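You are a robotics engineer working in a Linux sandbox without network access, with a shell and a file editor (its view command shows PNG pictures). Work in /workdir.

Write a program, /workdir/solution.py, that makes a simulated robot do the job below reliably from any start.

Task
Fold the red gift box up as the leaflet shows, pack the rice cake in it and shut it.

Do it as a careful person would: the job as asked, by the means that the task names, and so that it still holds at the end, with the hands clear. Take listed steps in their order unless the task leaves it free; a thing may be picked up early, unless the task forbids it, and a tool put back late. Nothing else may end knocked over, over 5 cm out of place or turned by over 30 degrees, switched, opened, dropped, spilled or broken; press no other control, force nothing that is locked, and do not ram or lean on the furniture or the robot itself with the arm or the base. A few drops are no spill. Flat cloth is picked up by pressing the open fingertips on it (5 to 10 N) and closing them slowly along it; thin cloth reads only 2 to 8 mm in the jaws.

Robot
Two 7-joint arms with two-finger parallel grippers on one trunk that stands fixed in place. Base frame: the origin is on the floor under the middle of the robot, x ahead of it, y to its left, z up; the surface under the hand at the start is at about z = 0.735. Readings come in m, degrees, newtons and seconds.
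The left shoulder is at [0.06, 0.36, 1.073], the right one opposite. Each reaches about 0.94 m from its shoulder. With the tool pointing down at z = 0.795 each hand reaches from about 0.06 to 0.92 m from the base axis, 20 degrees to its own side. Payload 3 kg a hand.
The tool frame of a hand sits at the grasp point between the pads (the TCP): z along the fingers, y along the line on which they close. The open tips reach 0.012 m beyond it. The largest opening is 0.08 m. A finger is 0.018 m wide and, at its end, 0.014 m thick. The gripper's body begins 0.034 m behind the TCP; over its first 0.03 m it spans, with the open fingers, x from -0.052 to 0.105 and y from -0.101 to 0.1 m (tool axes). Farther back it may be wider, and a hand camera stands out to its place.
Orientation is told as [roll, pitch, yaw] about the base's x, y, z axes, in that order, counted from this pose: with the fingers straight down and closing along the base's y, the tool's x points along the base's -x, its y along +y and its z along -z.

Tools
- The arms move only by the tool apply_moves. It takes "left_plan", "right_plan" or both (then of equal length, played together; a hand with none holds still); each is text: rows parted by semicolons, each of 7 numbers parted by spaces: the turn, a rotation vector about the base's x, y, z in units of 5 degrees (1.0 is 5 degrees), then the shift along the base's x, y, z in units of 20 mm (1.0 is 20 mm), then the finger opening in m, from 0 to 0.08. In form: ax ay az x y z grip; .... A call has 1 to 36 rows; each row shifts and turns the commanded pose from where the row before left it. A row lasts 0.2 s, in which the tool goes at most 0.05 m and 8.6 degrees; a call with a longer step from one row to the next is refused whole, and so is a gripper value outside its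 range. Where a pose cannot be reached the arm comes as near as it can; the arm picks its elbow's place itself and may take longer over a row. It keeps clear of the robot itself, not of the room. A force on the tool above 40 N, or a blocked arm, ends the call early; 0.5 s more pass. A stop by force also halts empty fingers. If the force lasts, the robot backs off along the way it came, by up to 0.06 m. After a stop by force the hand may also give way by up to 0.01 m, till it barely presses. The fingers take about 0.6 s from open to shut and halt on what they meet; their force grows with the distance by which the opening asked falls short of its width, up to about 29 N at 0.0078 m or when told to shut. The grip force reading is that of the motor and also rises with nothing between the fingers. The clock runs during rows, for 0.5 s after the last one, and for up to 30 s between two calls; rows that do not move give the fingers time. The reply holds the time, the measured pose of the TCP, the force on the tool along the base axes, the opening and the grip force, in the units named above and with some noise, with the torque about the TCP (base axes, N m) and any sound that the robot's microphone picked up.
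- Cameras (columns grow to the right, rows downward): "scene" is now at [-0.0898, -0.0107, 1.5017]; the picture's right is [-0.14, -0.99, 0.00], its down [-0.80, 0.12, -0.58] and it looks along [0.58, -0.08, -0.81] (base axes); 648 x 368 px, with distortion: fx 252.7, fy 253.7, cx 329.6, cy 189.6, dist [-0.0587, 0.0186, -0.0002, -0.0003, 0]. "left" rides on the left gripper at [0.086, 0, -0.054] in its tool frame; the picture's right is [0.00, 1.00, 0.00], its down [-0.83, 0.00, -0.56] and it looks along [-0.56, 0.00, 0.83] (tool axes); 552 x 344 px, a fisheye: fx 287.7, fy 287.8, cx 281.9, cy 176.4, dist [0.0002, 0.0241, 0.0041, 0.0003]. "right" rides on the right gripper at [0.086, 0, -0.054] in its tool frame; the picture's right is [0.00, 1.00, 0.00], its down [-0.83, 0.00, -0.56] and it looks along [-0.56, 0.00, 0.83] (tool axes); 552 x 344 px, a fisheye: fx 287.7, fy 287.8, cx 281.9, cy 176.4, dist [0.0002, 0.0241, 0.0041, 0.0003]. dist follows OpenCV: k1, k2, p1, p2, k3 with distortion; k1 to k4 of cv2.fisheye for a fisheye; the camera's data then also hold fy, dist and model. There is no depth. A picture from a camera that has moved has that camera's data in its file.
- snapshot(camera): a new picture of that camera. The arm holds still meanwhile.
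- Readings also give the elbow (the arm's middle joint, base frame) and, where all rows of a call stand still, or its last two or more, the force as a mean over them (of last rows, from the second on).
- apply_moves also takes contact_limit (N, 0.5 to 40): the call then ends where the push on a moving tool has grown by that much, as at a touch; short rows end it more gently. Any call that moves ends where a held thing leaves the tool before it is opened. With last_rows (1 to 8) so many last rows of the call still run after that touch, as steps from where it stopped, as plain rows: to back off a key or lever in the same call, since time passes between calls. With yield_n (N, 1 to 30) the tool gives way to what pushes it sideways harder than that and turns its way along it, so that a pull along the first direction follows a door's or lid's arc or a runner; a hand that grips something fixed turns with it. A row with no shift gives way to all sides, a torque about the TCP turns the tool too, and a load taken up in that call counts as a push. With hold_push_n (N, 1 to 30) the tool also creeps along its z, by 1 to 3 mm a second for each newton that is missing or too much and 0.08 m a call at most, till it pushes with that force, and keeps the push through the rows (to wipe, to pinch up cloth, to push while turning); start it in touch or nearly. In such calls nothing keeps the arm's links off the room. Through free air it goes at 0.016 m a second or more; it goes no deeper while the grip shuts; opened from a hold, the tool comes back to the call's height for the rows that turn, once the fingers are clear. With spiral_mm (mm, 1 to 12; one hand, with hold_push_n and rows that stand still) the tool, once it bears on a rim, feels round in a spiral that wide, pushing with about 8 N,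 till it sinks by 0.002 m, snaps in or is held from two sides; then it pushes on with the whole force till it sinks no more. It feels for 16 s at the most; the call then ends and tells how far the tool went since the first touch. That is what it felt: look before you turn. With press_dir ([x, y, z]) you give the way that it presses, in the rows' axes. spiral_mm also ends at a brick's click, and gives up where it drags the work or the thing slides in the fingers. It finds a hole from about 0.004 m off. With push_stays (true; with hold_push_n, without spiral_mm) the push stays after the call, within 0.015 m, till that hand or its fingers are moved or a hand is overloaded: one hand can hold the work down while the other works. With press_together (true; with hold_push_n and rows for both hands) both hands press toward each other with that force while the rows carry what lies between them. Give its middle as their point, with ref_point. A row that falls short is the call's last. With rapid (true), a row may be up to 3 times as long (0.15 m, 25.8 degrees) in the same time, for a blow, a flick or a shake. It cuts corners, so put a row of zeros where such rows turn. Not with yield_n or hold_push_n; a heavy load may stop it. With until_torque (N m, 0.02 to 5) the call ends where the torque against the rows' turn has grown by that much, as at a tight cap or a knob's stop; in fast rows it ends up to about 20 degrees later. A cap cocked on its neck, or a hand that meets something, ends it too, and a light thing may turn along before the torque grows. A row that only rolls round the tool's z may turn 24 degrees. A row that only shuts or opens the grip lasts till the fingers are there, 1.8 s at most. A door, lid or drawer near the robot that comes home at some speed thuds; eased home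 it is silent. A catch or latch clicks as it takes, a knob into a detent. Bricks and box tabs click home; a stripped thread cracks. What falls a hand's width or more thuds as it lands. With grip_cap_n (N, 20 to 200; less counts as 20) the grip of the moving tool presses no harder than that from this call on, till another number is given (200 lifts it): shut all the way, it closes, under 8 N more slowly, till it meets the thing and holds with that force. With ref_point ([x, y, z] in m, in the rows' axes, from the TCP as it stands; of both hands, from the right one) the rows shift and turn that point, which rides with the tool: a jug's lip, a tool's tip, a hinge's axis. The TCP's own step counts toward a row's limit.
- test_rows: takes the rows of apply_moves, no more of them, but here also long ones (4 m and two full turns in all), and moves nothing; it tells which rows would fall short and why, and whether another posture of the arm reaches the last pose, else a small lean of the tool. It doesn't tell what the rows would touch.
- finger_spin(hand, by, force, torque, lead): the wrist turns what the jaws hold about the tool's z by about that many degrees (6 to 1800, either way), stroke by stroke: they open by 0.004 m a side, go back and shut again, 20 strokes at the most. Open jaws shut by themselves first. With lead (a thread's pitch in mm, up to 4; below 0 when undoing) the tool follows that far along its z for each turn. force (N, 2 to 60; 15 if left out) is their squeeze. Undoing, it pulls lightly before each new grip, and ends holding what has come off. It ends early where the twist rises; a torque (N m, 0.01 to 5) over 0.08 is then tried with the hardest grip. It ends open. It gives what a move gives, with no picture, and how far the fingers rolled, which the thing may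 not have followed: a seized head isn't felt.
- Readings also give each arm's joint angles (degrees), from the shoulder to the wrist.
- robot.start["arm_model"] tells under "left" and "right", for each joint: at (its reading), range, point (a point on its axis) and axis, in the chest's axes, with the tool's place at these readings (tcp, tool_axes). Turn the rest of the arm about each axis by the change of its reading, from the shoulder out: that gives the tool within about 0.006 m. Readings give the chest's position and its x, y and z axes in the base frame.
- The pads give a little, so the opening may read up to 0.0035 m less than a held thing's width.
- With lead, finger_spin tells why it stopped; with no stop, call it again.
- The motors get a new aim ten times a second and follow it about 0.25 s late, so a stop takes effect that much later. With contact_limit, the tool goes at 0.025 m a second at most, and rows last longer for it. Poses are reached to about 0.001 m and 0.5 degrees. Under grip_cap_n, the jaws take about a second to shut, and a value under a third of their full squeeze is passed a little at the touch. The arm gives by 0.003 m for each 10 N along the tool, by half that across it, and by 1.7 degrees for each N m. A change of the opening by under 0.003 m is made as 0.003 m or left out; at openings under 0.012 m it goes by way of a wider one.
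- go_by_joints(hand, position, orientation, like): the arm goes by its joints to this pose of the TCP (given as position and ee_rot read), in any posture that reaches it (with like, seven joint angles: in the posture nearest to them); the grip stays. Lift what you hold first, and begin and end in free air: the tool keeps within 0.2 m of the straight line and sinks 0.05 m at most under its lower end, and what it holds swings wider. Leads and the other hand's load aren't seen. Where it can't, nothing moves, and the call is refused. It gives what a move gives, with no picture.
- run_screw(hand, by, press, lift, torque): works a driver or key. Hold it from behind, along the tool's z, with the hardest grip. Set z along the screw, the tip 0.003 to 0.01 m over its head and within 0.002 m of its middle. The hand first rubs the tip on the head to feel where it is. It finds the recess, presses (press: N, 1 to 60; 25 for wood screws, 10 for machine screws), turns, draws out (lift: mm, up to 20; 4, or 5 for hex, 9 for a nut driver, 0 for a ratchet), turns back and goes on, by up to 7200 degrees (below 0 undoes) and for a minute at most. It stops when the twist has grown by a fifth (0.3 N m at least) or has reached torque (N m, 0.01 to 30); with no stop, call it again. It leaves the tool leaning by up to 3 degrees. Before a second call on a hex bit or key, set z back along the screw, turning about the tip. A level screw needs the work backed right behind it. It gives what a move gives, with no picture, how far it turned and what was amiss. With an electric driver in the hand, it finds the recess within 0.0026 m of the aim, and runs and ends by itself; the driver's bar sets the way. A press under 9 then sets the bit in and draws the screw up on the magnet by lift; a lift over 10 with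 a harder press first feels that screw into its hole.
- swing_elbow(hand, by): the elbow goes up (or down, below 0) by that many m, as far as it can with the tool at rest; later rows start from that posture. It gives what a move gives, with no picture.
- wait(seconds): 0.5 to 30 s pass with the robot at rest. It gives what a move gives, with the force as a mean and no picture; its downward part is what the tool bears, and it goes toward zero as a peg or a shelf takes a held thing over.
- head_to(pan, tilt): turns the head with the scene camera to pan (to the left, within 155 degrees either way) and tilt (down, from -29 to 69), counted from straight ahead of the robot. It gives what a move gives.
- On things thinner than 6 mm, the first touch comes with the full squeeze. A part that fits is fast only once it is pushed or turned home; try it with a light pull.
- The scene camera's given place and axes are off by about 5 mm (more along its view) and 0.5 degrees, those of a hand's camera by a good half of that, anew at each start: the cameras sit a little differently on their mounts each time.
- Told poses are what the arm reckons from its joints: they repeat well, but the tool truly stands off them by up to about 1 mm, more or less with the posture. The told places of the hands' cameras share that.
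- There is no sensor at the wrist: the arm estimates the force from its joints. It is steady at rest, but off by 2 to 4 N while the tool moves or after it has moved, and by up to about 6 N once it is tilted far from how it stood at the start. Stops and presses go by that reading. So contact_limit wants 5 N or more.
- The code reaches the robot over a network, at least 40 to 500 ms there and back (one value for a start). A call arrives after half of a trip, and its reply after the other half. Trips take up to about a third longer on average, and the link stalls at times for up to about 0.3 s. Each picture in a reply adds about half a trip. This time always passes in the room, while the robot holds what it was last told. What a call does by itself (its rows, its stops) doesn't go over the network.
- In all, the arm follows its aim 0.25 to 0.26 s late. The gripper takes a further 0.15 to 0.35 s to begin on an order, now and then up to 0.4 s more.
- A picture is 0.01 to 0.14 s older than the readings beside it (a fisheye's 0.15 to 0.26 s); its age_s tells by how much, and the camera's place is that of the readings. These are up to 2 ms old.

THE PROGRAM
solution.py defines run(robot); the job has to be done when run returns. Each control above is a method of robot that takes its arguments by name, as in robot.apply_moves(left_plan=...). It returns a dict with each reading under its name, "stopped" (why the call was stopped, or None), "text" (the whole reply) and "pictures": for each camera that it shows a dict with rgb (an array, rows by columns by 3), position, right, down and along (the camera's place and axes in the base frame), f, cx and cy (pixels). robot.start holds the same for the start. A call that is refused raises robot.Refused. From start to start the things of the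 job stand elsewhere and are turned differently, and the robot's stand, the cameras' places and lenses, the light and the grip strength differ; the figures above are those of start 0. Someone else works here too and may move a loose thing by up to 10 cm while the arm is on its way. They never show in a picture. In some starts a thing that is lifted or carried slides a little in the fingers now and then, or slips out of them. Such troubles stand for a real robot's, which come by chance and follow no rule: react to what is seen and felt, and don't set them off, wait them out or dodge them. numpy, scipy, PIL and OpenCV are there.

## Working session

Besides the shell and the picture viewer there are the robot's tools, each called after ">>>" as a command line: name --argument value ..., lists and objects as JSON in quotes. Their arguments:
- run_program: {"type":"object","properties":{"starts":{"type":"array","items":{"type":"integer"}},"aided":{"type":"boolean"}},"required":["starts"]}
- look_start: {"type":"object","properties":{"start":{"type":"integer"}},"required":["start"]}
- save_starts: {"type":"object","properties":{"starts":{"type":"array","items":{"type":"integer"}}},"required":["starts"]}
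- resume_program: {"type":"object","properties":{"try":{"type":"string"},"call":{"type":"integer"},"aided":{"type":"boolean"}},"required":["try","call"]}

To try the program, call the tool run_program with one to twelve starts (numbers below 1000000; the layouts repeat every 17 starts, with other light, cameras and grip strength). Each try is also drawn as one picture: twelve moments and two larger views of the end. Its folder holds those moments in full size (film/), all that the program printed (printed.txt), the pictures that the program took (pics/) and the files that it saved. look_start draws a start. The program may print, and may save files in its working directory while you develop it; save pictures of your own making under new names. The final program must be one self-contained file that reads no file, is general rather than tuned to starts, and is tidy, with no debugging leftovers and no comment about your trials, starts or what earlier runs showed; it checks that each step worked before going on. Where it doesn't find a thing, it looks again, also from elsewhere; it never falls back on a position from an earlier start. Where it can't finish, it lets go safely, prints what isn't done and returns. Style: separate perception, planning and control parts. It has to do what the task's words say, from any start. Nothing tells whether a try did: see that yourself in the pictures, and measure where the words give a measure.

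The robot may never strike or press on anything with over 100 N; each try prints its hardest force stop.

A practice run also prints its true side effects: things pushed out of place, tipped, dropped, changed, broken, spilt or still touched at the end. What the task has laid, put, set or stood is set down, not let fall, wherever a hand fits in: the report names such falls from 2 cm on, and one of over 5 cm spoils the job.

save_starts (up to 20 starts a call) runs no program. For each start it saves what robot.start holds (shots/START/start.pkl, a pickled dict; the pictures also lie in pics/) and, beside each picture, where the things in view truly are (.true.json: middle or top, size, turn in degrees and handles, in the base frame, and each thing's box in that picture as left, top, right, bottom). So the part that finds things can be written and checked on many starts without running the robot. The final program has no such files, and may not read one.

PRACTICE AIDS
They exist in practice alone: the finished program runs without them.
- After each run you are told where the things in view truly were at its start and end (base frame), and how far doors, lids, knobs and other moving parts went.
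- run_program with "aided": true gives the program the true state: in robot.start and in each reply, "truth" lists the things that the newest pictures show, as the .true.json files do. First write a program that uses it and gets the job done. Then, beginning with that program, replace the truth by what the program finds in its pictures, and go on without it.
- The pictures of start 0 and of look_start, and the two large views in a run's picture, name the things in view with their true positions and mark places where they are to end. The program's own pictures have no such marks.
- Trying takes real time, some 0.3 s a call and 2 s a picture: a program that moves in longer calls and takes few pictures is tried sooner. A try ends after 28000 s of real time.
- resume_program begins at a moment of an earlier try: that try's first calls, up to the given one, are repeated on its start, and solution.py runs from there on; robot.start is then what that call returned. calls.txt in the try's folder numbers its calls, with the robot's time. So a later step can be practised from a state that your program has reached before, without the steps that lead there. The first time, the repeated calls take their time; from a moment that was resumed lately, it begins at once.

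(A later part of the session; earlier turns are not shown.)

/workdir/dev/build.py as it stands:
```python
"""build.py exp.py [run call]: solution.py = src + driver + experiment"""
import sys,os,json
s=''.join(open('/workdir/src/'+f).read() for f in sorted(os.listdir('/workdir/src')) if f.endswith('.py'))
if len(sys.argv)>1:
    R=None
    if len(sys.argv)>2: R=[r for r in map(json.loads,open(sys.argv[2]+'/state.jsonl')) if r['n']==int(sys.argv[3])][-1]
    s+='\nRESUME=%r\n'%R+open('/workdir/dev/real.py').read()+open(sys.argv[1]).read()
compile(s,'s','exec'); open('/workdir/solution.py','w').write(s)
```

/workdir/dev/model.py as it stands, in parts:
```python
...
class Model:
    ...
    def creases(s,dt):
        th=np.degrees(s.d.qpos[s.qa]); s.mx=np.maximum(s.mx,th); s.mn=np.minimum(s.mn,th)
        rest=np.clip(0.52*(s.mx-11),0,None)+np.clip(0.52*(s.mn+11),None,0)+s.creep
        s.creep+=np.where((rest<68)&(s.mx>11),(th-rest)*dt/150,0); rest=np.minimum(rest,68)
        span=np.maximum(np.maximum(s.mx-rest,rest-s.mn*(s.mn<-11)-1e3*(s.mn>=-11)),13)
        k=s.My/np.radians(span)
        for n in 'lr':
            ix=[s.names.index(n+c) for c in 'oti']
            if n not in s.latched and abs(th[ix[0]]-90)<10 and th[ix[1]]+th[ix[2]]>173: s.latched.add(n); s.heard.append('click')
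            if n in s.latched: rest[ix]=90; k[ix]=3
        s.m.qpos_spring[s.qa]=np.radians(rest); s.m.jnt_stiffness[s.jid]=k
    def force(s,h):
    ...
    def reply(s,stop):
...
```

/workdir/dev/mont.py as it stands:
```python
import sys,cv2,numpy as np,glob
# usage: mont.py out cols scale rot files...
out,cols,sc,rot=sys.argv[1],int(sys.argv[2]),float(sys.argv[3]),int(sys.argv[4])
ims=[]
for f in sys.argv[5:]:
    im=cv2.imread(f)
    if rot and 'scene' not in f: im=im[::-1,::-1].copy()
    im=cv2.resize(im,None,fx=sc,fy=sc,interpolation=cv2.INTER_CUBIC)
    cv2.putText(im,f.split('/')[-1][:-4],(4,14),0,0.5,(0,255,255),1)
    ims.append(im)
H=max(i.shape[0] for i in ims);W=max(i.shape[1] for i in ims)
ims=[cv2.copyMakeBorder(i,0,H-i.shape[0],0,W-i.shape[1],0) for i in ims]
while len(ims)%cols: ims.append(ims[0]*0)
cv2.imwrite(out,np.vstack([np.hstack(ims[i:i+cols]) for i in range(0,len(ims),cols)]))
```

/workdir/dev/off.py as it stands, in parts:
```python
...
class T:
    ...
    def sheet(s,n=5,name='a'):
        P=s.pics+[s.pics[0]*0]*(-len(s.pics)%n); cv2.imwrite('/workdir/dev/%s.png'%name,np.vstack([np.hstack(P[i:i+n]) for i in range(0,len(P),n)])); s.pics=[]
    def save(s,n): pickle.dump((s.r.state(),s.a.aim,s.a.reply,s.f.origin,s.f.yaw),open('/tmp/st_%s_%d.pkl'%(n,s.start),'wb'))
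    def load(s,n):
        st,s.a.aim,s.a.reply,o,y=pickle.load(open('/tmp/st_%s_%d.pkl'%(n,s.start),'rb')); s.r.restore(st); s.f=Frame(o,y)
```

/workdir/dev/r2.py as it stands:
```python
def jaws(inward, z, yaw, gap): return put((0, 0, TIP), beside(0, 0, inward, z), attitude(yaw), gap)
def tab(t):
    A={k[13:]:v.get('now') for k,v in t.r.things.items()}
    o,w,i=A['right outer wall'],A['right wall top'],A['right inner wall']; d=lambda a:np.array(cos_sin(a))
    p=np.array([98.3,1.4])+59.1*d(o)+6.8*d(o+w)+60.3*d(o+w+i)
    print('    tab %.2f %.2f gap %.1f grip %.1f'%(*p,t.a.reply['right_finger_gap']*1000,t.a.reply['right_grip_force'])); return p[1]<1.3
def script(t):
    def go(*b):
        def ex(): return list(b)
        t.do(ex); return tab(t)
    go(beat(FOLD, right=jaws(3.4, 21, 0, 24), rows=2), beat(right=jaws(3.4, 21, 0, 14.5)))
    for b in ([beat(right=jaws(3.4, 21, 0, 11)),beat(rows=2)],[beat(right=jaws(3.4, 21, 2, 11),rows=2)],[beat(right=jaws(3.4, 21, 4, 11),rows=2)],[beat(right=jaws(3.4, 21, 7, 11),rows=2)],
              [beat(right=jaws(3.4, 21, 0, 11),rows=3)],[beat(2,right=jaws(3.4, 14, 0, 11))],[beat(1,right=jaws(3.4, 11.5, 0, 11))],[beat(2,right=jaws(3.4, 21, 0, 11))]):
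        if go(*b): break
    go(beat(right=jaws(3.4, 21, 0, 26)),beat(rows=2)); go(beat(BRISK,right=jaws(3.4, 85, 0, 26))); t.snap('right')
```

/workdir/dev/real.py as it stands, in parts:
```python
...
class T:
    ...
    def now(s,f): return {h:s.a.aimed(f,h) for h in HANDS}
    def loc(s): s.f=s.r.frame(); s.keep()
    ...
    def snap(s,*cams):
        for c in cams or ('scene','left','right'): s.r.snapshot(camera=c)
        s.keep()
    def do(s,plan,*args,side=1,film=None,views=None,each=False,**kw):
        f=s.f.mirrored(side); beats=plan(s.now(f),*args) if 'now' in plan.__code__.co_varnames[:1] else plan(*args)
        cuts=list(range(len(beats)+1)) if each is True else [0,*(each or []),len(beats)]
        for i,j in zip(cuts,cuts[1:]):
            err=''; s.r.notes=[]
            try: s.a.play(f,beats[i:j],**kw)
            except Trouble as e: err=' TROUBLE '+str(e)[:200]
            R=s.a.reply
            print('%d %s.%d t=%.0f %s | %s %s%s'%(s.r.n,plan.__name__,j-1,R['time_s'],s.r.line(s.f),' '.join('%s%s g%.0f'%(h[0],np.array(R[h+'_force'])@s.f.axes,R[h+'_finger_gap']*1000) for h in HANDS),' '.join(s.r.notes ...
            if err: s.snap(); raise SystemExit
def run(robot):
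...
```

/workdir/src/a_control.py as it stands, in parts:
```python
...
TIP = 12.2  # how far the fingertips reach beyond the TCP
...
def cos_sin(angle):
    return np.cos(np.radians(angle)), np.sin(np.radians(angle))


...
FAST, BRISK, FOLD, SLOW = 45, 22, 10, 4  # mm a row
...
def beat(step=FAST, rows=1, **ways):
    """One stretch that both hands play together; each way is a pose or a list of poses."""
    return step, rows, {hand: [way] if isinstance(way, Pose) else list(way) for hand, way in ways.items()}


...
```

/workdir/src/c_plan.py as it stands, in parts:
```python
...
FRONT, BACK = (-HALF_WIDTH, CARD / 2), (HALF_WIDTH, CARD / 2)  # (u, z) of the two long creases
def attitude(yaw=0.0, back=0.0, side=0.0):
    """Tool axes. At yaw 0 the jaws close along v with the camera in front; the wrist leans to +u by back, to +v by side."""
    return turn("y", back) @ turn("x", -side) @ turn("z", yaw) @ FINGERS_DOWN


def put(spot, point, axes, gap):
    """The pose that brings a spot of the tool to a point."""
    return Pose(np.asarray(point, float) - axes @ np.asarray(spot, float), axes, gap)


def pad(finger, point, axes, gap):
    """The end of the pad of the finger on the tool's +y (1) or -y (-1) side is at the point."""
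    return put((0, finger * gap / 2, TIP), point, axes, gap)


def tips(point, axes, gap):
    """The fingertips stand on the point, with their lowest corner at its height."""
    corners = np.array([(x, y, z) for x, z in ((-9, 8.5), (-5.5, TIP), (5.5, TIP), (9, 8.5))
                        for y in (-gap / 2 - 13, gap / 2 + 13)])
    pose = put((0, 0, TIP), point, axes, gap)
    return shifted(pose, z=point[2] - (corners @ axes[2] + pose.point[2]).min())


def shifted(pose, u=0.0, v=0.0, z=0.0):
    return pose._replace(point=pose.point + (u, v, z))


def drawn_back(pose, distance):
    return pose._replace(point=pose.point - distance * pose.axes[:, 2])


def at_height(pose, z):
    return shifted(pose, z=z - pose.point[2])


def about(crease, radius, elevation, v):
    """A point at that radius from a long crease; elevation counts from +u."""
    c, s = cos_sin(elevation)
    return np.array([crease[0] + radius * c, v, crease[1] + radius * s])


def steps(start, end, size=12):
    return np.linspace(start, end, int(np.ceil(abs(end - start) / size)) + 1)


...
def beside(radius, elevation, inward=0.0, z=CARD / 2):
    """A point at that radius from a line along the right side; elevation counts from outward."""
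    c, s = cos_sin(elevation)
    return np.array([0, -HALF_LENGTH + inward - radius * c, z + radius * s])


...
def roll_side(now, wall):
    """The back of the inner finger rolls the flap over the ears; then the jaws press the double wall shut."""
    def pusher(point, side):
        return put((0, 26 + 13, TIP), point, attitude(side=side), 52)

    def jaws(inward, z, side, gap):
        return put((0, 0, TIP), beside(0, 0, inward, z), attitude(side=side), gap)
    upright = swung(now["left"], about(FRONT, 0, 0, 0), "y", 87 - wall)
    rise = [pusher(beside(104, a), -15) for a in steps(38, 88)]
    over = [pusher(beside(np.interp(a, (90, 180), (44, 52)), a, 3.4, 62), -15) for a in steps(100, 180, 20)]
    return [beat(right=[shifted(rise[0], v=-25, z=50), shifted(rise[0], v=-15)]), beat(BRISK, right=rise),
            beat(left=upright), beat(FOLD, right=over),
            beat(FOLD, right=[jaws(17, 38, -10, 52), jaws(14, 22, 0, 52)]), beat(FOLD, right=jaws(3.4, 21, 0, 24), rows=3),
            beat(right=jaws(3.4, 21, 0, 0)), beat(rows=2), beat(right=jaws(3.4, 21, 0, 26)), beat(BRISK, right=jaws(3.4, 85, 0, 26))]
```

```bash
cd /workdir; sed -i "s/            if err: s.snap(); raise SystemExit/            if err and 'held thing' not in err: s.snap(); raise SystemExit/" dev/real.py
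sed -i "s/    go(beat(FOLD, right=jaws(3.4, 21, 0, 24), rows=2), beat(right=jaws(3.4, 21, 0, 14.5)))/    go(beat(FOLD, right=jaws(3.4, 21, 0, 24), rows=2))/" dev/r2.py
python3 dev/build.py dev/r2.py runs/018_start1 39
```

```text
(no output)
```

>>> resume_program --try "runs/018_start1" --call 39 --aided true

```text
start 1: the program ran to its end; ended at 85 s after 10 calls; force stops 0; side effects: gift box front is still touched; picture: runs/021_start1/film.png
truly, at the start (base frame, m): red gift box middle [0.425, -0.085, 0.745], turned -91.0 degrees; rice cake middle [0.563, 0.227, 0.761], turned 50.0 degrees; red gift box inside top [0.429, -0.085, 0.747], turned -91.0 degrees; red gift box right lid wing middle [0.574, -0.195, 0.745], turned to 0.0 degrees (shut 90.0, open 0.0); red gift box right back ear middle [0.499, -0.201, 0.745], turned to 0.0 degrees (shut 90.0, open 0.0); red gift box right wall top middle [0.424, -0.246, 0.745], turned to -0.0 degrees (shut 90.0, open 0.0); red gift box right inner wall middle [0.423, -0.278, 0.745], turned to -0.0 degrees (shut 90.0, open 0.0); red gift box right outer wall middle [0.424, -0.213, 0.745], turned to 0.0 degrees (shut 90.0, open 0.0); red gift box lid middle [0.576, -0.086, 0.745], turned to -0.0 degrees (shut 90.0, open 0.0); gift box leaflet middle [0.789, -0.089, 0.877], turned -91.0 degrees; red gift box back wall middle [0.501, -0.086, 0.745], turned to -0.0 degrees (shut 90.0, open 0.0); gift box work board middle [0.61, -0.087, 0.739], turned -91.0 degrees; red gift box tuck flap middle [0.646, -0.087, 0.745], turned to -0.0 degrees (shut 90.0, open 0.0); red gift box right front ear middle [0.35, -0.199, 0.745], turned to -0.0 degrees (shut 90.0, open 0.0); red gift box left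 inner wall middle [0.427, 0.108, 0.745], turned to -0.0 degrees (shut 90.0, open 0.0); red gift box left lid wing middle [0.576, 0.022, 0.745], turned to 0.0 degrees (shut 90.0, open 0.0)
truly, at the end (base frame, m): red gift box middle [0.427, -0.086, 0.746], turned -93.0 degrees; red gift box inside top [0.431, -0.086, 0.747], turned -93.0 degrees; red gift box right wall top middle [0.422, -0.181, 0.805], turned to 82.3 degrees (shut 90.0, open 0.0); red gift box left front ear middle [0.385, 0.031, 0.773], turned to -0.0 degrees (shut 90.0, open 0.0); red gift box right inner wall middle [0.422, -0.177, 0.777], turned to 96.9 degrees (shut 90.0, open 0.0); red gift box right outer wall middle [0.422, -0.185, 0.775], turned to 89.5 degrees (shut 90.0, open 0.0); red gift box front wall middle [0.379, -0.084, 0.775], turned to 87.2 degrees (shut 90.0, open 0.0); red gift box right front ear middle [0.394, -0.18, 0.774], turned to 89.3 degrees (shut 90.0, open 0.0); red gift box right back ear middle [0.468, -0.184, 0.78], turned to 89.1 degrees (shut 90.0, open 0.0); red gift box left outer wall middle [0.433, 0.042, 0.746], turned to 0.8 degrees (shut 90.0, open 0.0); red gift box right lid wing middle [0.526, -0.2, 0.831], turned to -1.3 degrees (shut 90.0, open 0.0); red gift box left wall top middle [0.435, 0.075, 0.746], turned to 0.2 degrees (shut 90.0, open 0.0); red gift box left back ear middle [0.495, 0.026, 0.769], turned to 0.0 degrees (shut 90.0, open 0.0); red gift box back wall middle [0.49, -0.089, 0.77], turned to 55.9 degrees (shut 90.0, open 0.0); red gift box left inner wall middle [0.437, 0.106, 0.747], turned to 0.5 degrees (shut 90.0, open 0.0); red gift box lid middle [0.532, -0.091, 0.832], turned to -0.1 degrees (shut 90.0, open 0.0)
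truly, parts that move: red gift box right lid wing turns from 90 (shut) to 0 (open) degrees: 0 at the start, -1.3 to 0 on the way, -1.3 at the end; red gift box right back ear turns from 90 (shut) to 0 (open) degrees: 0 at the start, 0 to 89.4 on the way, 89.1 at the end; red gift box right wall top turns from 90 (shut) to 0 (open) degrees: -0 at the start, -0 to 87.3 on the way, 82.3 at the end; red gift box right inner wall turns from 90 (shut) to 0 (open) degrees: -0 at the start, -0 to 109.1 on the way, 96.9 at the end; red gift box right outer wall turns from 90 (shut) to 0 (open) degrees: 0 at the start, 0 to 89.9 on the way, 89.5 at the end; red gift box lid turns from 90 (shut) to 0 (open) degrees: -0 at the start, -0.1 to -0 on the way, -0.1 at the end; red gift box back wall turns from 90 (shut) to 0 (open) degrees: -0 at the start, -0 to 55.9 on the way, 55.9 at the end; red gift box tuck flap turns from 90 (shut) to 0 (open) degrees: -0 at the start, -0 to -0 on the way, -0 at the end
40 ex.0 t=75 d[ 0. -2.] y0 t0 | F=86 B=56 rfe=89 rbe=89 ro=89 rt=87 ri=78 | l[-1. -4.  1.] g3 r[2. 4. 0.] g25 
    tab 76.14 3.02 gap 25.0 grip 2.3
41 ex.1 t=77 d[ 0. -1.] y0 t0 | F=87 B=56 rfe=89 rbe=89 ro=90 rt=70 ri=107 | l[-0. -2.  0.] g3 r[ 0.  2. -0.] g11 
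    tab 89.48 2.56 gap 11.3 grip 1.3
42 ex.0 t=78 d[ 0. -1.] y0 t0 | F=87 B=56 rfe=89 rbe=89 ro=90 rt=70 ri=107 | l[-1. -2.  1.] g3 r[ 1.  3. -0.] g12 
    tab 89.48 2.56 gap 11.5 grip 1.6
43 ex.0 t=79 d[0. 0.] y0 t0 | F=87 B=56 rfe=89 rbe=89 ro=90 rt=70 ri=107 | l[-0. -1.  1.] g3 r[1. 2. 0.] g12 
    tab 89.58 2.56 gap 11.8 grip 3.3
44 ex.0 t=80 d[0. 0.] y0 t0 | F=87 B=56 rfe=89 rbe=89 ro=90 rt=71 ri=109 | l[-1.  1.  1.] g3 r[ 2. -0.  2.] g12 
    tab 91.98 2.42 gap 11.5 grip 2.5
45 ex.0 t=81 d[0. 0.] y0 t0 | F=87 B=56 rfe=89 rbe=89 ro=90 rt=71 ri=108 | l[0. 1. 1.] g3 r[-0. -0.  1.] g11  TROUBLE stopped in row 3 (right hand): the held thing left the tool; the commanded pose is now the measured one
    tab 90.81 2.43 gap 11.0 grip 0.0
46 ex.0 t=83 d[0. 0.] y0 t0 | F=87 B=56 rfe=89 rbe=89 ro=90 rt=82 ri=97 | l[0. 0. 3.] g3 r[ 0. -0.  6.] g11 heard: click
    tab 90.72 1.18 gap 11.0 grip 0.1
47 ex.1 t=84 d[0. 0.] y0 t0 | F=87 B=56 rfe=89 rbe=89 ro=90 rt=82 ri=97 | l[-0.  0.  0.] g3 r[ 1. -1.  2.] g26 
    tab 90.72 1.18 gap 25.9 grip 0.0
48 ex.0 t=85 d[0. 0.] y0 t0 | F=87 B=56 rfe=89 rbe=89 ro=90 rt=82 ri=97 | l[ 0.  1. -0.] g3 r[2. 1. 1.] g26 
    tab 90.72 1.18 gap 25.9 grip 0.1
```

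```bash
cd /workdir
cat > dev/r2.py <<'E'
def jaws(inward, z, yaw, gap): return put((0, 0, TIP), beside(0, 0, inward, z), attitude(yaw), gap)
def tab(t):
    A={k[13:]:v.get('now') for k,v in t.r.things.items()}
    o,w,i=A['right outer wall'],A['right wall top'],A['right inner wall']; d=lambda a:np.array(cos_sin(a))
    p=np.array([98.3,1.4])+59.1*d(o)+6.8*d(o+w)+60.3*d(o+w+i)
    print('    tab %.2f %.2f gap %.1f grip %.1f z %.1f'%(*p,t.a.reply['right_finger_gap']*1000,t.a.reply['right_grip_force'],t.a.reply['right_position'][2]*1000-744-TIP)); return p[1]<1.6
def script(t):
    def go(*b):
        def ex(): return list(b)
        t.do(ex); return tab(t)
    go(beat(FOLD, right=jaws(3.4, 21, 0, 24), rows=2))
    for b in ([beat(right=jaws(3.4, 21, 0, 8.5))],[beat(2,right=jaws(3.4, 17, 0, 8.5))],[beat(2,right=jaws(3.4, 15, 0, 8.5))],[beat(2,right=jaws(3.4, 13, 0, 8.5))],[beat(2,right=jaws(3.4, 11, 0, 8.5))],[beat(2,right=jaws(3.4, 14, 0, 11.5))]):
        if go(*b): break
    go(beat(right=jaws(3.4, 21, 0, 8.5)),beat(right=jaws(3.4, 21, 0, 26)),beat(right=jaws(3.4, 85, 0, 26)),beat(right=tips((60, -220, 200), attitude(), 76)))
    L=t.now(t.f)['left']
    go(beat(left=L._replace(gap=40)),beat(BRISK,left=drawn_back(L._replace(gap=40),50)))
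    t.loc(); t.snap('left')
    def holder(z): return tips((-4, 166, z), attitude(-90, side=24), 46)
    def pusher(radius, elevation): return put((9, 0, TIP), about(BACK, radius, elevation, 20), attitude(back=18), 76)
    go(beat(left=[shifted(holder(110), u=-40, v=-30), holder(40)],right=[shifted(pusher(228, 60), v=-80,z=20),pusher(228,50),pusher(182,42)]), beat(BRISK, left=holder(6)), beat(SLOW, left=holder(-2)))
    arc=[pusher(182,a) for a in steps(42,100)]
    go(beat(30,right=arc),beat(rows=2)); t.snap('scene')
    go(beat(30,right=arc[::-1][:5]+[pusher(228,62)])); t.snap()
E
python3 dev/build.py dev/r2.py runs/018_start1 39
```

```text
(no output)
```

>>> resume_program --try "runs/018_start1" --call 39 --aided true

```text
start 1: the program ran to its end; ended at 92 s after 14 calls; force stops 0; side effects: gift box left inner is still touched; picture: runs/022_start1/film.png
truly, at the start (base frame, m): red gift box middle [0.425, -0.085, 0.745], turned -91.0 degrees; rice cake middle [0.563, 0.227, 0.761], turned 50.0 degrees; red gift box inside top [0.429, -0.085, 0.747], turned -91.0 degrees; red gift box right lid wing middle [0.574, -0.195, 0.745], turned to 0.0 degrees (shut 90.0, open 0.0); red gift box right back ear middle [0.499, -0.201, 0.745], turned to 0.0 degrees (shut 90.0, open 0.0); red gift box right wall top middle [0.424, -0.246, 0.745], turned to -0.0 degrees (shut 90.0, open 0.0); red gift box right inner wall middle [0.423, -0.278, 0.745], turned to -0.0 degrees (shut 90.0, open 0.0); red gift box right outer wall middle [0.424, -0.213, 0.745], turned to 0.0 degrees (shut 90.0, open 0.0); red gift box lid middle [0.576, -0.086, 0.745], turned to -0.0 degrees (shut 90.0, open 0.0); gift box leaflet middle [0.789, -0.089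, 0.877], turned -91.0 degrees; red gift box back wall middle [0.501, -0.086, 0.745], turned to -0.0 degrees (shut 90.0, open 0.0); gift box work board middle [0.61, -0.087, 0.739], turned -91.0 degrees; red gift box tuck flap middle [0.646, -0.087, 0.745], turned to -0.0 degrees (shut 90.0, open 0.0); red gift box right front ear middle [0.35, -0.199, 0.745], turned to -0.0 degrees (shut 90.0, open 0.0); red gift box left inner wall middle [0.427, 0.108, 0.745], turned to -0.0 degrees (shut 90.0, open 0.0); red gift box left lid wing middle [0.576, 0.022, 0.745], turned to 0.0 degrees (shut 90.0, open 0.0)
truly, at the end (base frame, m): red gift box middle [0.427, -0.086, 0.745], turned -93.0 degrees; rice cake middle [0.563, 0.228, 0.761], turned 50.0 degrees; red gift box inside top [0.431, -0.086, 0.747], turned -93.0 degrees; red gift box left wall top middle [0.435, 0.074, 0.745], turned to -0.4 degrees (shut 90.0, open 0.0); red gift box left inner wall middle [0.437, 0.106, 0.745], turned to 0.4 degrees (shut 90.0, open 0.0); red gift box left outer wall middle [0.434, 0.042, 0.745], turned to -0.0 degrees (shut 90.0, open 0.0); red gift box left front ear middle [0.385, 0.031, 0.773], turned to -0.0 degrees (shut 90.0, open 0.0); red gift box left back ear middle [0.487, 0.026, 0.772], turned to 0.0 degrees (shut 90.0, open 0.0); red gift box tuck flap middle [0.49, -0.09, 0.918], turned to 1.4 degrees (shut 90.0, open 0.0); red gift box left lid wing middle [0.496, 0.019, 0.847], turned to 0.0 degrees (shut 90.0, open 0.0); red gift box lid middle [0.49, -0.09, 0.847], turned to 15.4 degrees (shut 90.0, open 0.0); red gift box front wall middle [0.379, -0.084, 0.775], turned to 87.5 degrees (shut 90.0, open 0.0); red gift box back wall middle [0.481, -0.089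, 0.774], turned to 74.1 degrees (shut 90.0, open 0.0); red gift box right lid wing middle [0.484, -0.198, 0.847], turned to -1.3 degrees (shut 90.0, open 0.0); gift box work board middle [0.61, -0.087, 0.739], turned -91.0 degrees; gift box leaflet middle [0.789, -0.089, 0.877], turned -91.0 degrees
truly, parts that move: red gift box right lid wing turns from 90 (shut) to 0 (open) degrees: 0 at the start, -1.3 to 0 on the way, -1.3 at the end; red gift box right back ear turns from 90 (shut) to 0 (open) degrees: 0 at the start, 0 to 89.5 on the way, 89.5 at the end; red gift box right wall top turns from 90 (shut) to 0 (open) degrees: -0 at the start, -0 to 87.3 on the way, 79.4 at the end; red gift box right inner wall turns from 90 (shut) to 0 (open) degrees: -0 at the start, -0 to 109.9 on the way, 99.8 at the end; red gift box right outer wall turns from 90 (shut) to 0 (open) degrees: 0 at the start, 0 to 90 on the way, 89.6 at the end; red gift box lid turns from 90 (shut) to 0 (open) degrees: -0 at the start, -0.1 to 35.9 on the way, 15.4 at the end; red gift box back wall turns from 90 (shut) to 0 (open) degrees: -0 at the start, -0 to 74.4 on the way, 74.1 at the end; red gift box tuck flap turns from 90 (shut) to 0 (open) degrees: -0 at the start, -0 to 3.9 on the way, 1.4 at the end
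40 ex.0 t=75 d[ 0. -2.] y0 t0 | F=86 B=56 rfe=89 rbe=89 ro=89 rt=87 ri=78 | l[-1. -4.  1.] g3 r[2. 4. 0.] g25 
    tab 76.14 3.02 gap 25.0 grip 2.3 z 21.6
41 ex.0 t=76 d[0. 0.] y0 t0 | F=87 B=56 rfe=89 rbe=89 ro=90 rt=70 ri=110 | l[-0. -0.  0.] g3 r[ 1. -0.  0.] g9 
    tab 91.91 2.53 gap 9.4 grip 5.7 z 22.0
42 ex.0 t=78 d[0. 0.] y0 t0 | F=87 B=56 rfe=90 rbe=89 ro=90 rt=78 ri=102 | l[-0.  0. -0.] g3 r[-1. -2.  7.] g10 
    tab 91.96 1.61 gap 9.6 grip 6.3 z 20.3
43 ex.0 t=78 d[0. 0.] y0 t0 | F=87 B=56 rfe=90 rbe=90 ro=90 rt=80 ri=100 | l[ 0. -0. -0.] g3 r[-1. -1.  8.] g10 heard: click
    tab 92.02 1.38 gap 9.6 grip 6.6 z 18.6
44 ex.3 t=82 d[0. 0.] y0 t0 | F=87 B=56 rfe=89 rbe=90 ro=90 rt=79 ri=100 | l[ 0.  0. -0.] g3 r[-1.  1.  1.] g76 
    tab 90.77 1.51 gap 76.1 grip 0.0 z 201.0
45 ex.1 t=84 d[0. 0.] y0 t0 | F=87 B=56 rfe=89 rbe=90 ro=90 rt=79 ri=100 | l[-0. -0. -0.] g40 r[-0.  0.  2.] g76 
    tab 90.77 1.51 gap 76.1 grip 0.0 z 201.1
47 ex.2 t=87 d[0. 0.] y0 t0 | F=87 B=56 rfe=89 rbe=89 ro=90 rt=79 ri=100 | l[-3.  4. 23.] g46 r[ 1. -0.  2.] g76 
    tab 90.77 1.51 gap 76.1 grip 0.1 z 121.4
48 ex.1 t=89 d[-1. -0.] y0 t0 | F=87 B=74 Lid=36 T=4 rfe=89 rbe=90 ro=90 rt=79 ri=100 | l[-2.  3. 24.] g46 r[ 2. -0.  4.] g76 
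    tab 90.77 1.51 gap 76.1 grip 0.1 z 178.8
50 ex.0 t=92 d[0. 0.] y0 t0 | F=88 B=74 Lid=15 rfe=89 rbe=90 ro=90 rt=79 ri=100 | l[-2.  4. 23.] g46 r[ 1. -1.  1.] g76 
    tab 90.77 1.51 gap 76.1 grip 0.0 z 200.7
```

```bash
cd /workdir; ls runs/022_start1/pics/*.png; python3 dev/mont.py dev/a.png 2 1.2 0 $(ls runs/022_start1/pics/*.png | tail -5 | sed -n '1p;3,5p')
```

```text
runs/022_start1/pics/062_left.png
runs/022_start1/pics/066_scene.png
runs/022_start1/pics/068_scene.png
runs/022_start1/pics/069_left.png
runs/022_start1/pics/070_right.png
```

View /workdir/dev/a.png

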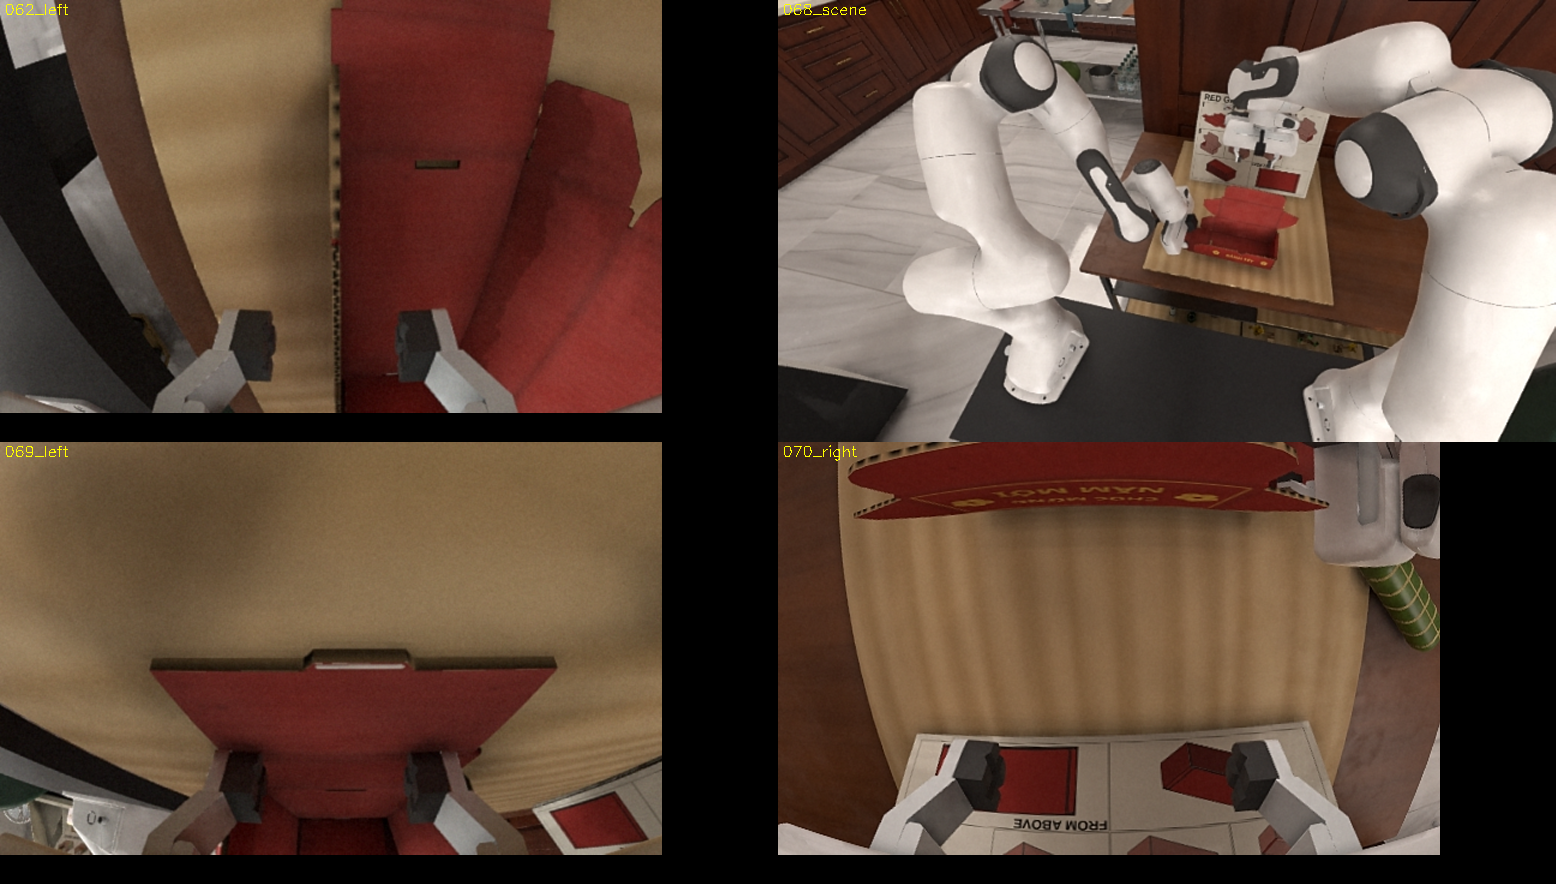

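```bash
cd /workdir
python3 - <<'E'
import re
s=open('dev/model.py').read()
s=s.replace("and th[ix[1]]+th[ix[2]]>173: s.latched.add(n); s.heard.append('click')","and th[ix[1]]+th[ix[2]]>177: s.latched.add(n); s.heard.append('click')")
s=s.replace("        s.m.qpos_spring[s.qa]","        for w in 'FB': s.m.dof_frictionloss[s.m.joint(w).dofadr[0]]=(0.017 if not s.latched else 0.2 if w=='B' and th[s.names.index(w)]<73 else 0.5)\n        s.m.qpos_spring[s.qa]")
open('dev/model.py','w').write(s)
s=open('src/c_plan.py').read()
s=s.replace("""            beat(right=jaws(3.4, 21, 0, 0)), beat(rows=2), beat(right=jaws(3.4, 21, 0, 26)), beat(BRISK, right=jaws(3.4, 85, 0, 26))]""","""            beat(right=jaws(3.4, 21, 0, 8.5)), beat(3, right=jaws(3.4, 13, 0, 8.5)), beat(), beat(right=jaws(3.4, 22, 0, 8.5))]""")
open('src/c_plan.py','w').write(s)
E
cat > dev/o1.py <<'E'
exec(open('/workdir/dev/off.py').read())
t=T(1); t.load('side')
t.do(roll_side,62); t.save('latched')
exec(open('/workdir/dev/p1.py').read())
V=((90,8),(-150,35))
t.do(lid_up,film=[14,22,28,50],views=V); t.do(body_in,film=2,views=V)
for u in (56,52,48,45):
    t.do(body_push,u,film=1,views=V)
t.sheet(5)
E
cat > dev/p1.py <<'E'
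def lid_up(now):
    def pusher(radius, elevation): return pad(1, about(BACK, radius, elevation, 40), attitude(-90), 40)
    L=now['left']._replace(gap=36); arc=[pusher(182,a) for a in steps(46,92)]
    return [beat(left=L,right=now['right']._replace(gap=0)),beat(left=[drawn_back(shifted(L,u=-10),50),shifted(pusher(230,70),u=-100,v=60),shifted(pusher(230,54),v=10,z=10)]),beat(BRISK,left=[pusher(215,44)]+arc),beat(left=[arc[-3],pusher(215,60)])]
def body(u,z=5): return tips((u+101,50,z),attitude(-90),40)
def body_in(): return [beat(left=[body(85,150),body(78,60),body(74)])]
def body_push(u): return [beat(SLOW,left=body(u))]
E
python3 dev/o1.py
```

```text
roll_side t=65 d[0. 0.] y-0.1 t1 | F=86 B=60 rfe=89 rbe=89 ro=89 rt=90 ri=91 | !arms=-5 F/Ltip+=32 F/Ltip-=32 Rbody/rt=10 Rshank+/ri=4 Rtip+/ri=17 Rtip-/ro=17 floor/ri=16 rbe/ri=0 rbe/ro=2 rfe/ri=6 rfe/ro=3 rfe/rt=2
lid_up t=71 d[2. 1.] y-0.2 t2 | F=70 B=71 Lid=-3 rfe=89 rbe=89 ro=89 rt=91 ri=91 | !arms=6 F/Ltip+=32 F/Ltip-=32 Lid/Rblack=3 Ltip+/T=4 Ltip-/T=2 Rblack/rw=1 Rtip+/ri=34 Rtip-/ro=33 rbe/ri=8 rbe/ro=2 rfe/ri=9 rfe/ro=2
body_in t=73 d[-11.  -1.] y2.5 t8 | F=69 B=11 T=60 rfe=88 rbe=88 ro=89 rt=91 ri=91 | Lid/Ltip-=14 Lshank+/T=16 Ltip-/T=4 Rbody/rt=11 Rtip+/ri=34 Rtip-/ro=34 rbe/ri=7 rbe/ro=3 rfe/ri=12 rfe/ro=3
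body_push t=75 d[-17.  -2.] y3.9 t9 | F=68 B=11 T=69 rfe=89 rbe=89 ro=89 rt=91 ri=91 | Lbody/T=13 Lid/Ltip-=4 Lshank+/T=7 Ltip+/T=20 Rbody/rt=12 Rtip+/ri=30 Rtip-/ro=35 rbe/ro=1 rfe/ri=12 rfe/ro=3
body_push t=76 d[-19.  -3.] y4.5 t10 | F=68 B=11 T=70 rfe=89 rbe=89 ro=90 rt=91 ri=91 | Lbody/T=15 Ltip+/T=24 Rbody/rt=13 Rtip+/ri=29 Rtip-/ro=36 rbe/ro=1 rfe/ri=11 rfe/ro=3
body_push t=77 d[-21.  -4.] y5.1 t10 | F=67 B=11 T=71 rfe=89 rbe=89 ro=90 rt=91 ri=91 | Lbody/T=17 Ltip+/T=28 Rbody/rt=14 Rtip+/ri=28 Rtip-/ro=36 rbe/ro=1 rfe/ri=11 rfe/ro=3
body_push t=78 d[-23.  -5.] y5.5 t11 | F=67 B=11 T=75 rfe=89 rbe=89 ro=90 rt=91 ri=91 | Lbody/T=17 Ltip+/T=29 Rbody/rt=14 Rtip+/ri=28 Rtip-/ro=37 rbe/ro=1 rfe/ri=11 rfe/ro=3
```

View /workdir/dev/a.png

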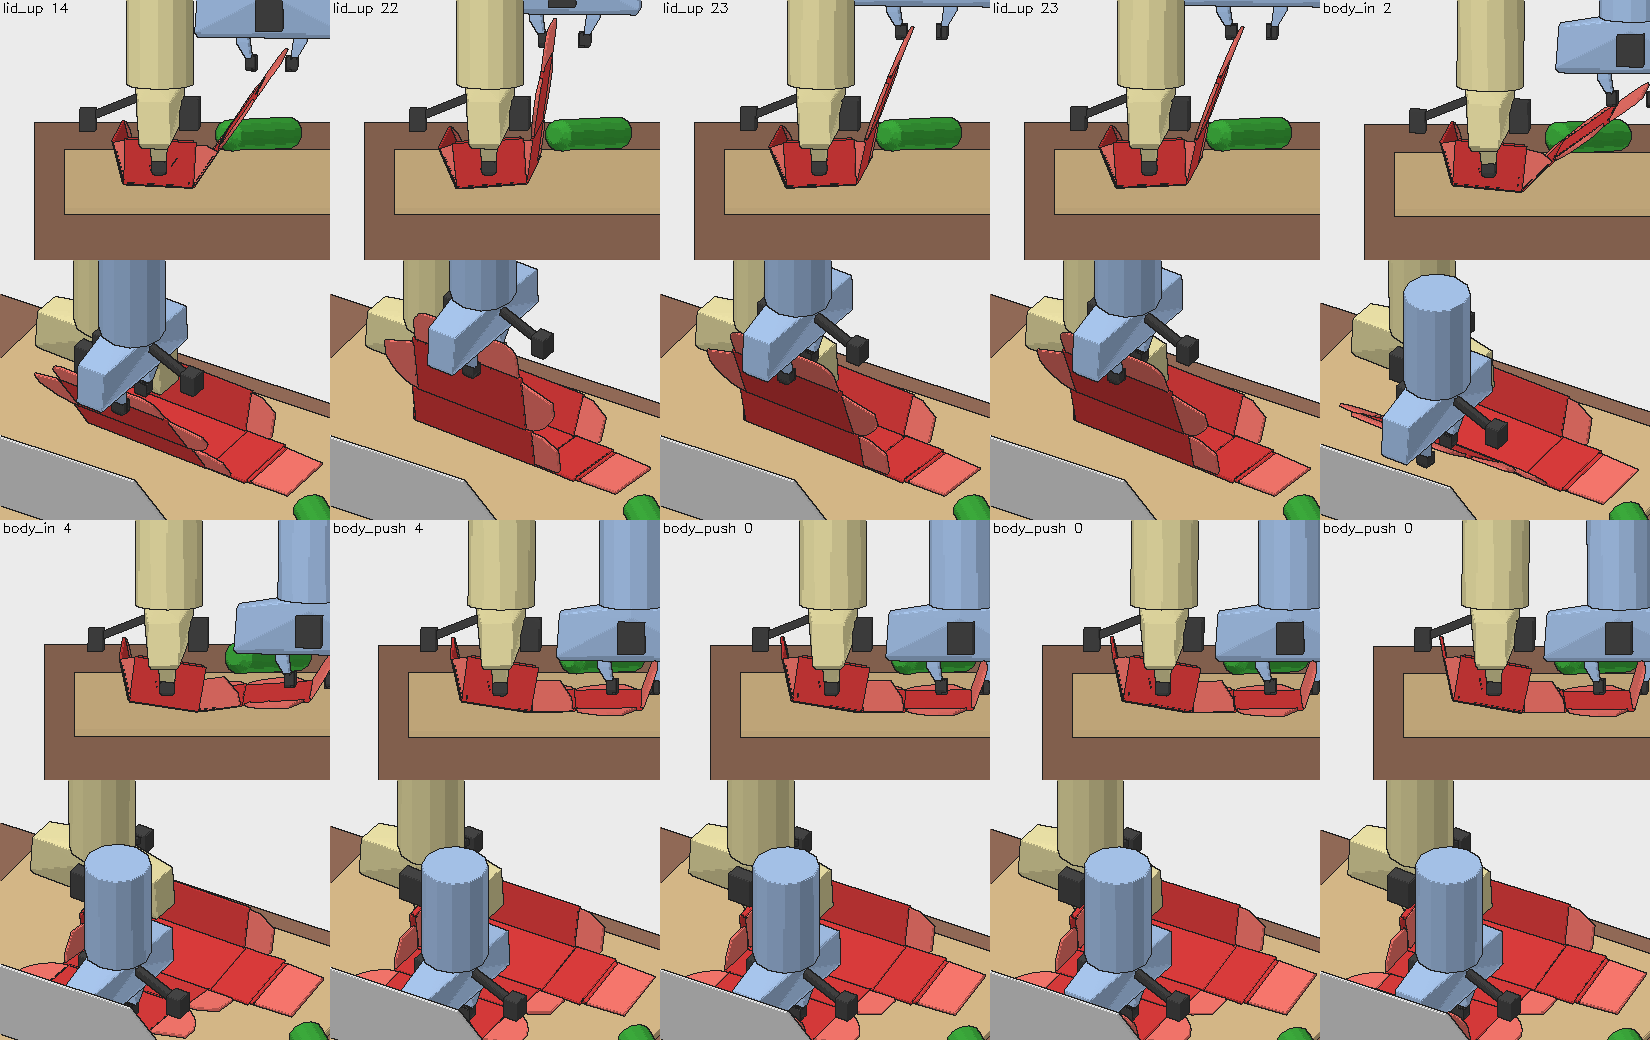

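```bash
cd /workdir; cat > dev/o1.py <<'E'
exec(open('/workdir/dev/off.py').read())
t=T(1); t.load('latched')
exec(open('/workdir/dev/p1.py').read())
V=((0,8),(120,30))
t.do(behind,film=[8,14,22,50],views=V)
for u in (66,60,56,52,48,45):
    t.do(push,u,film=1,views=V)
t.sheet(5)
E
cat > dev/p1.py <<'E'
def finger(u,v=-84): return put((0,14,TIP),(u,v,43),attitude(90,side=-66),0)
def behind(now):
    R=now['right']._replace(gap=26)
    return [beat(right=R),beat(right=[at_height(R,90),shifted(finger(60,-150),z=60),finger(96,-125),finger(96)]),beat(FOLD,right=finger(72))]
def push(u): return [beat(SLOW,right=finger(u))]
E
python3 dev/o1.py
```

```text
behind t=70 d[-0.  1.] y-0.2 t0 | F=86 B=61 rfe=89 rbe=89 ro=89 rt=90 ri=90 | !arms=6 F/Ltip+=32 F/Ltip-=32 Rcam/board=94 rbe/ro=1 rfe/ro=1 TROUBLE stopped in row 17: force on the tool passed its limit (right hand)
push t=72 d[1. 1.] y0.9 t2 | F=87 B=62 rfe=89 rbe=89 ro=89 rt=90 ri=90 | F/Ltip+=32 F/Ltip-=32 Rcam/board=42 Rtip+/rw=2 Rtip-/rw=2 rbe/ro=1 rfe/ro=1 TROUBLE stopped in row 9: force on the tool passed its limit (right hand)
push t=74 d[1. 1.] y0.6 t3 | F=87 B=63 lo=3 rfe=89 rbe=89 ro=90 rt=90 ri=90 | F/Ltip+=32 F/Ltip-=32 Rcam/board=42 Rtip+/rw=2 rbe/ro=1 rfe/ro=1 TROUBLE stopped in row 6: force on the tool passed its limit (right hand)
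push t=76 d[0. 1.] y0.4 t3 | F=87 B=65 lo=3 rfe=89 rbe=89 ro=90 rt=90 ri=90 | F/Ltip+=32 F/Ltip-=32 Rblack/rw=2 Rcam/board=36 Rtip+/rbe=1 Rtip+/rw=1 Rtip-/rw=3 lbe/lo=2 lfe/lo=1 rbe/ro=1 rfe/ro=1 TROUBLE stopped in row 6: force on the tool passed its limit (right hand)
push t=78 d[0. 1.] y0.5 t3 | F=87 B=68 Lid=-3 lo=3 rfe=89 rbe=89 ro=90 rt=90 ri=90 | F/Ltip+=32 F/Ltip-=33 Rblack/rw=4 Rcam/board=32 Rtip+/rbe=3 Rtip-/rw=4 lbe/lo=1 lfe/lo=1 rbe/ro=1 rfe/ro=1 TROUBLE stopped in row 4: force on the tool passed its limit (right hand)
push t=79 d[1. 2.] y0.9 t3 | F=87 B=70 lo=3 rfe=89 rbe=89 ro=90 rt=90 ri=90 | F/Ltip+=32 F/Ltip-=33 Rblack/rw=4 Rcam/board=33 Rtip+/rbe=7 Rtip-/rw=5 lbe/lo=1 lfe/lo=1 rbe/ro=1 rfe/ro=1 TROUBLE stopped in row 5: force on the tool passed its limit (right hand)
push t=81 d[1. 3.] y1.1 t2 | F=87 B=72 rfe=89 rbe=89 ro=90 rt=90 ri=90 | F/Ltip+=32 F/Ltip-=33 Rblack/rw=1 Rcam/board=33 Rtip+/rbe=8 Rtip-/rw=1 rfe/ro=1 TROUBLE stopped in row 5: force on the tool passed its limit (right hand)
```

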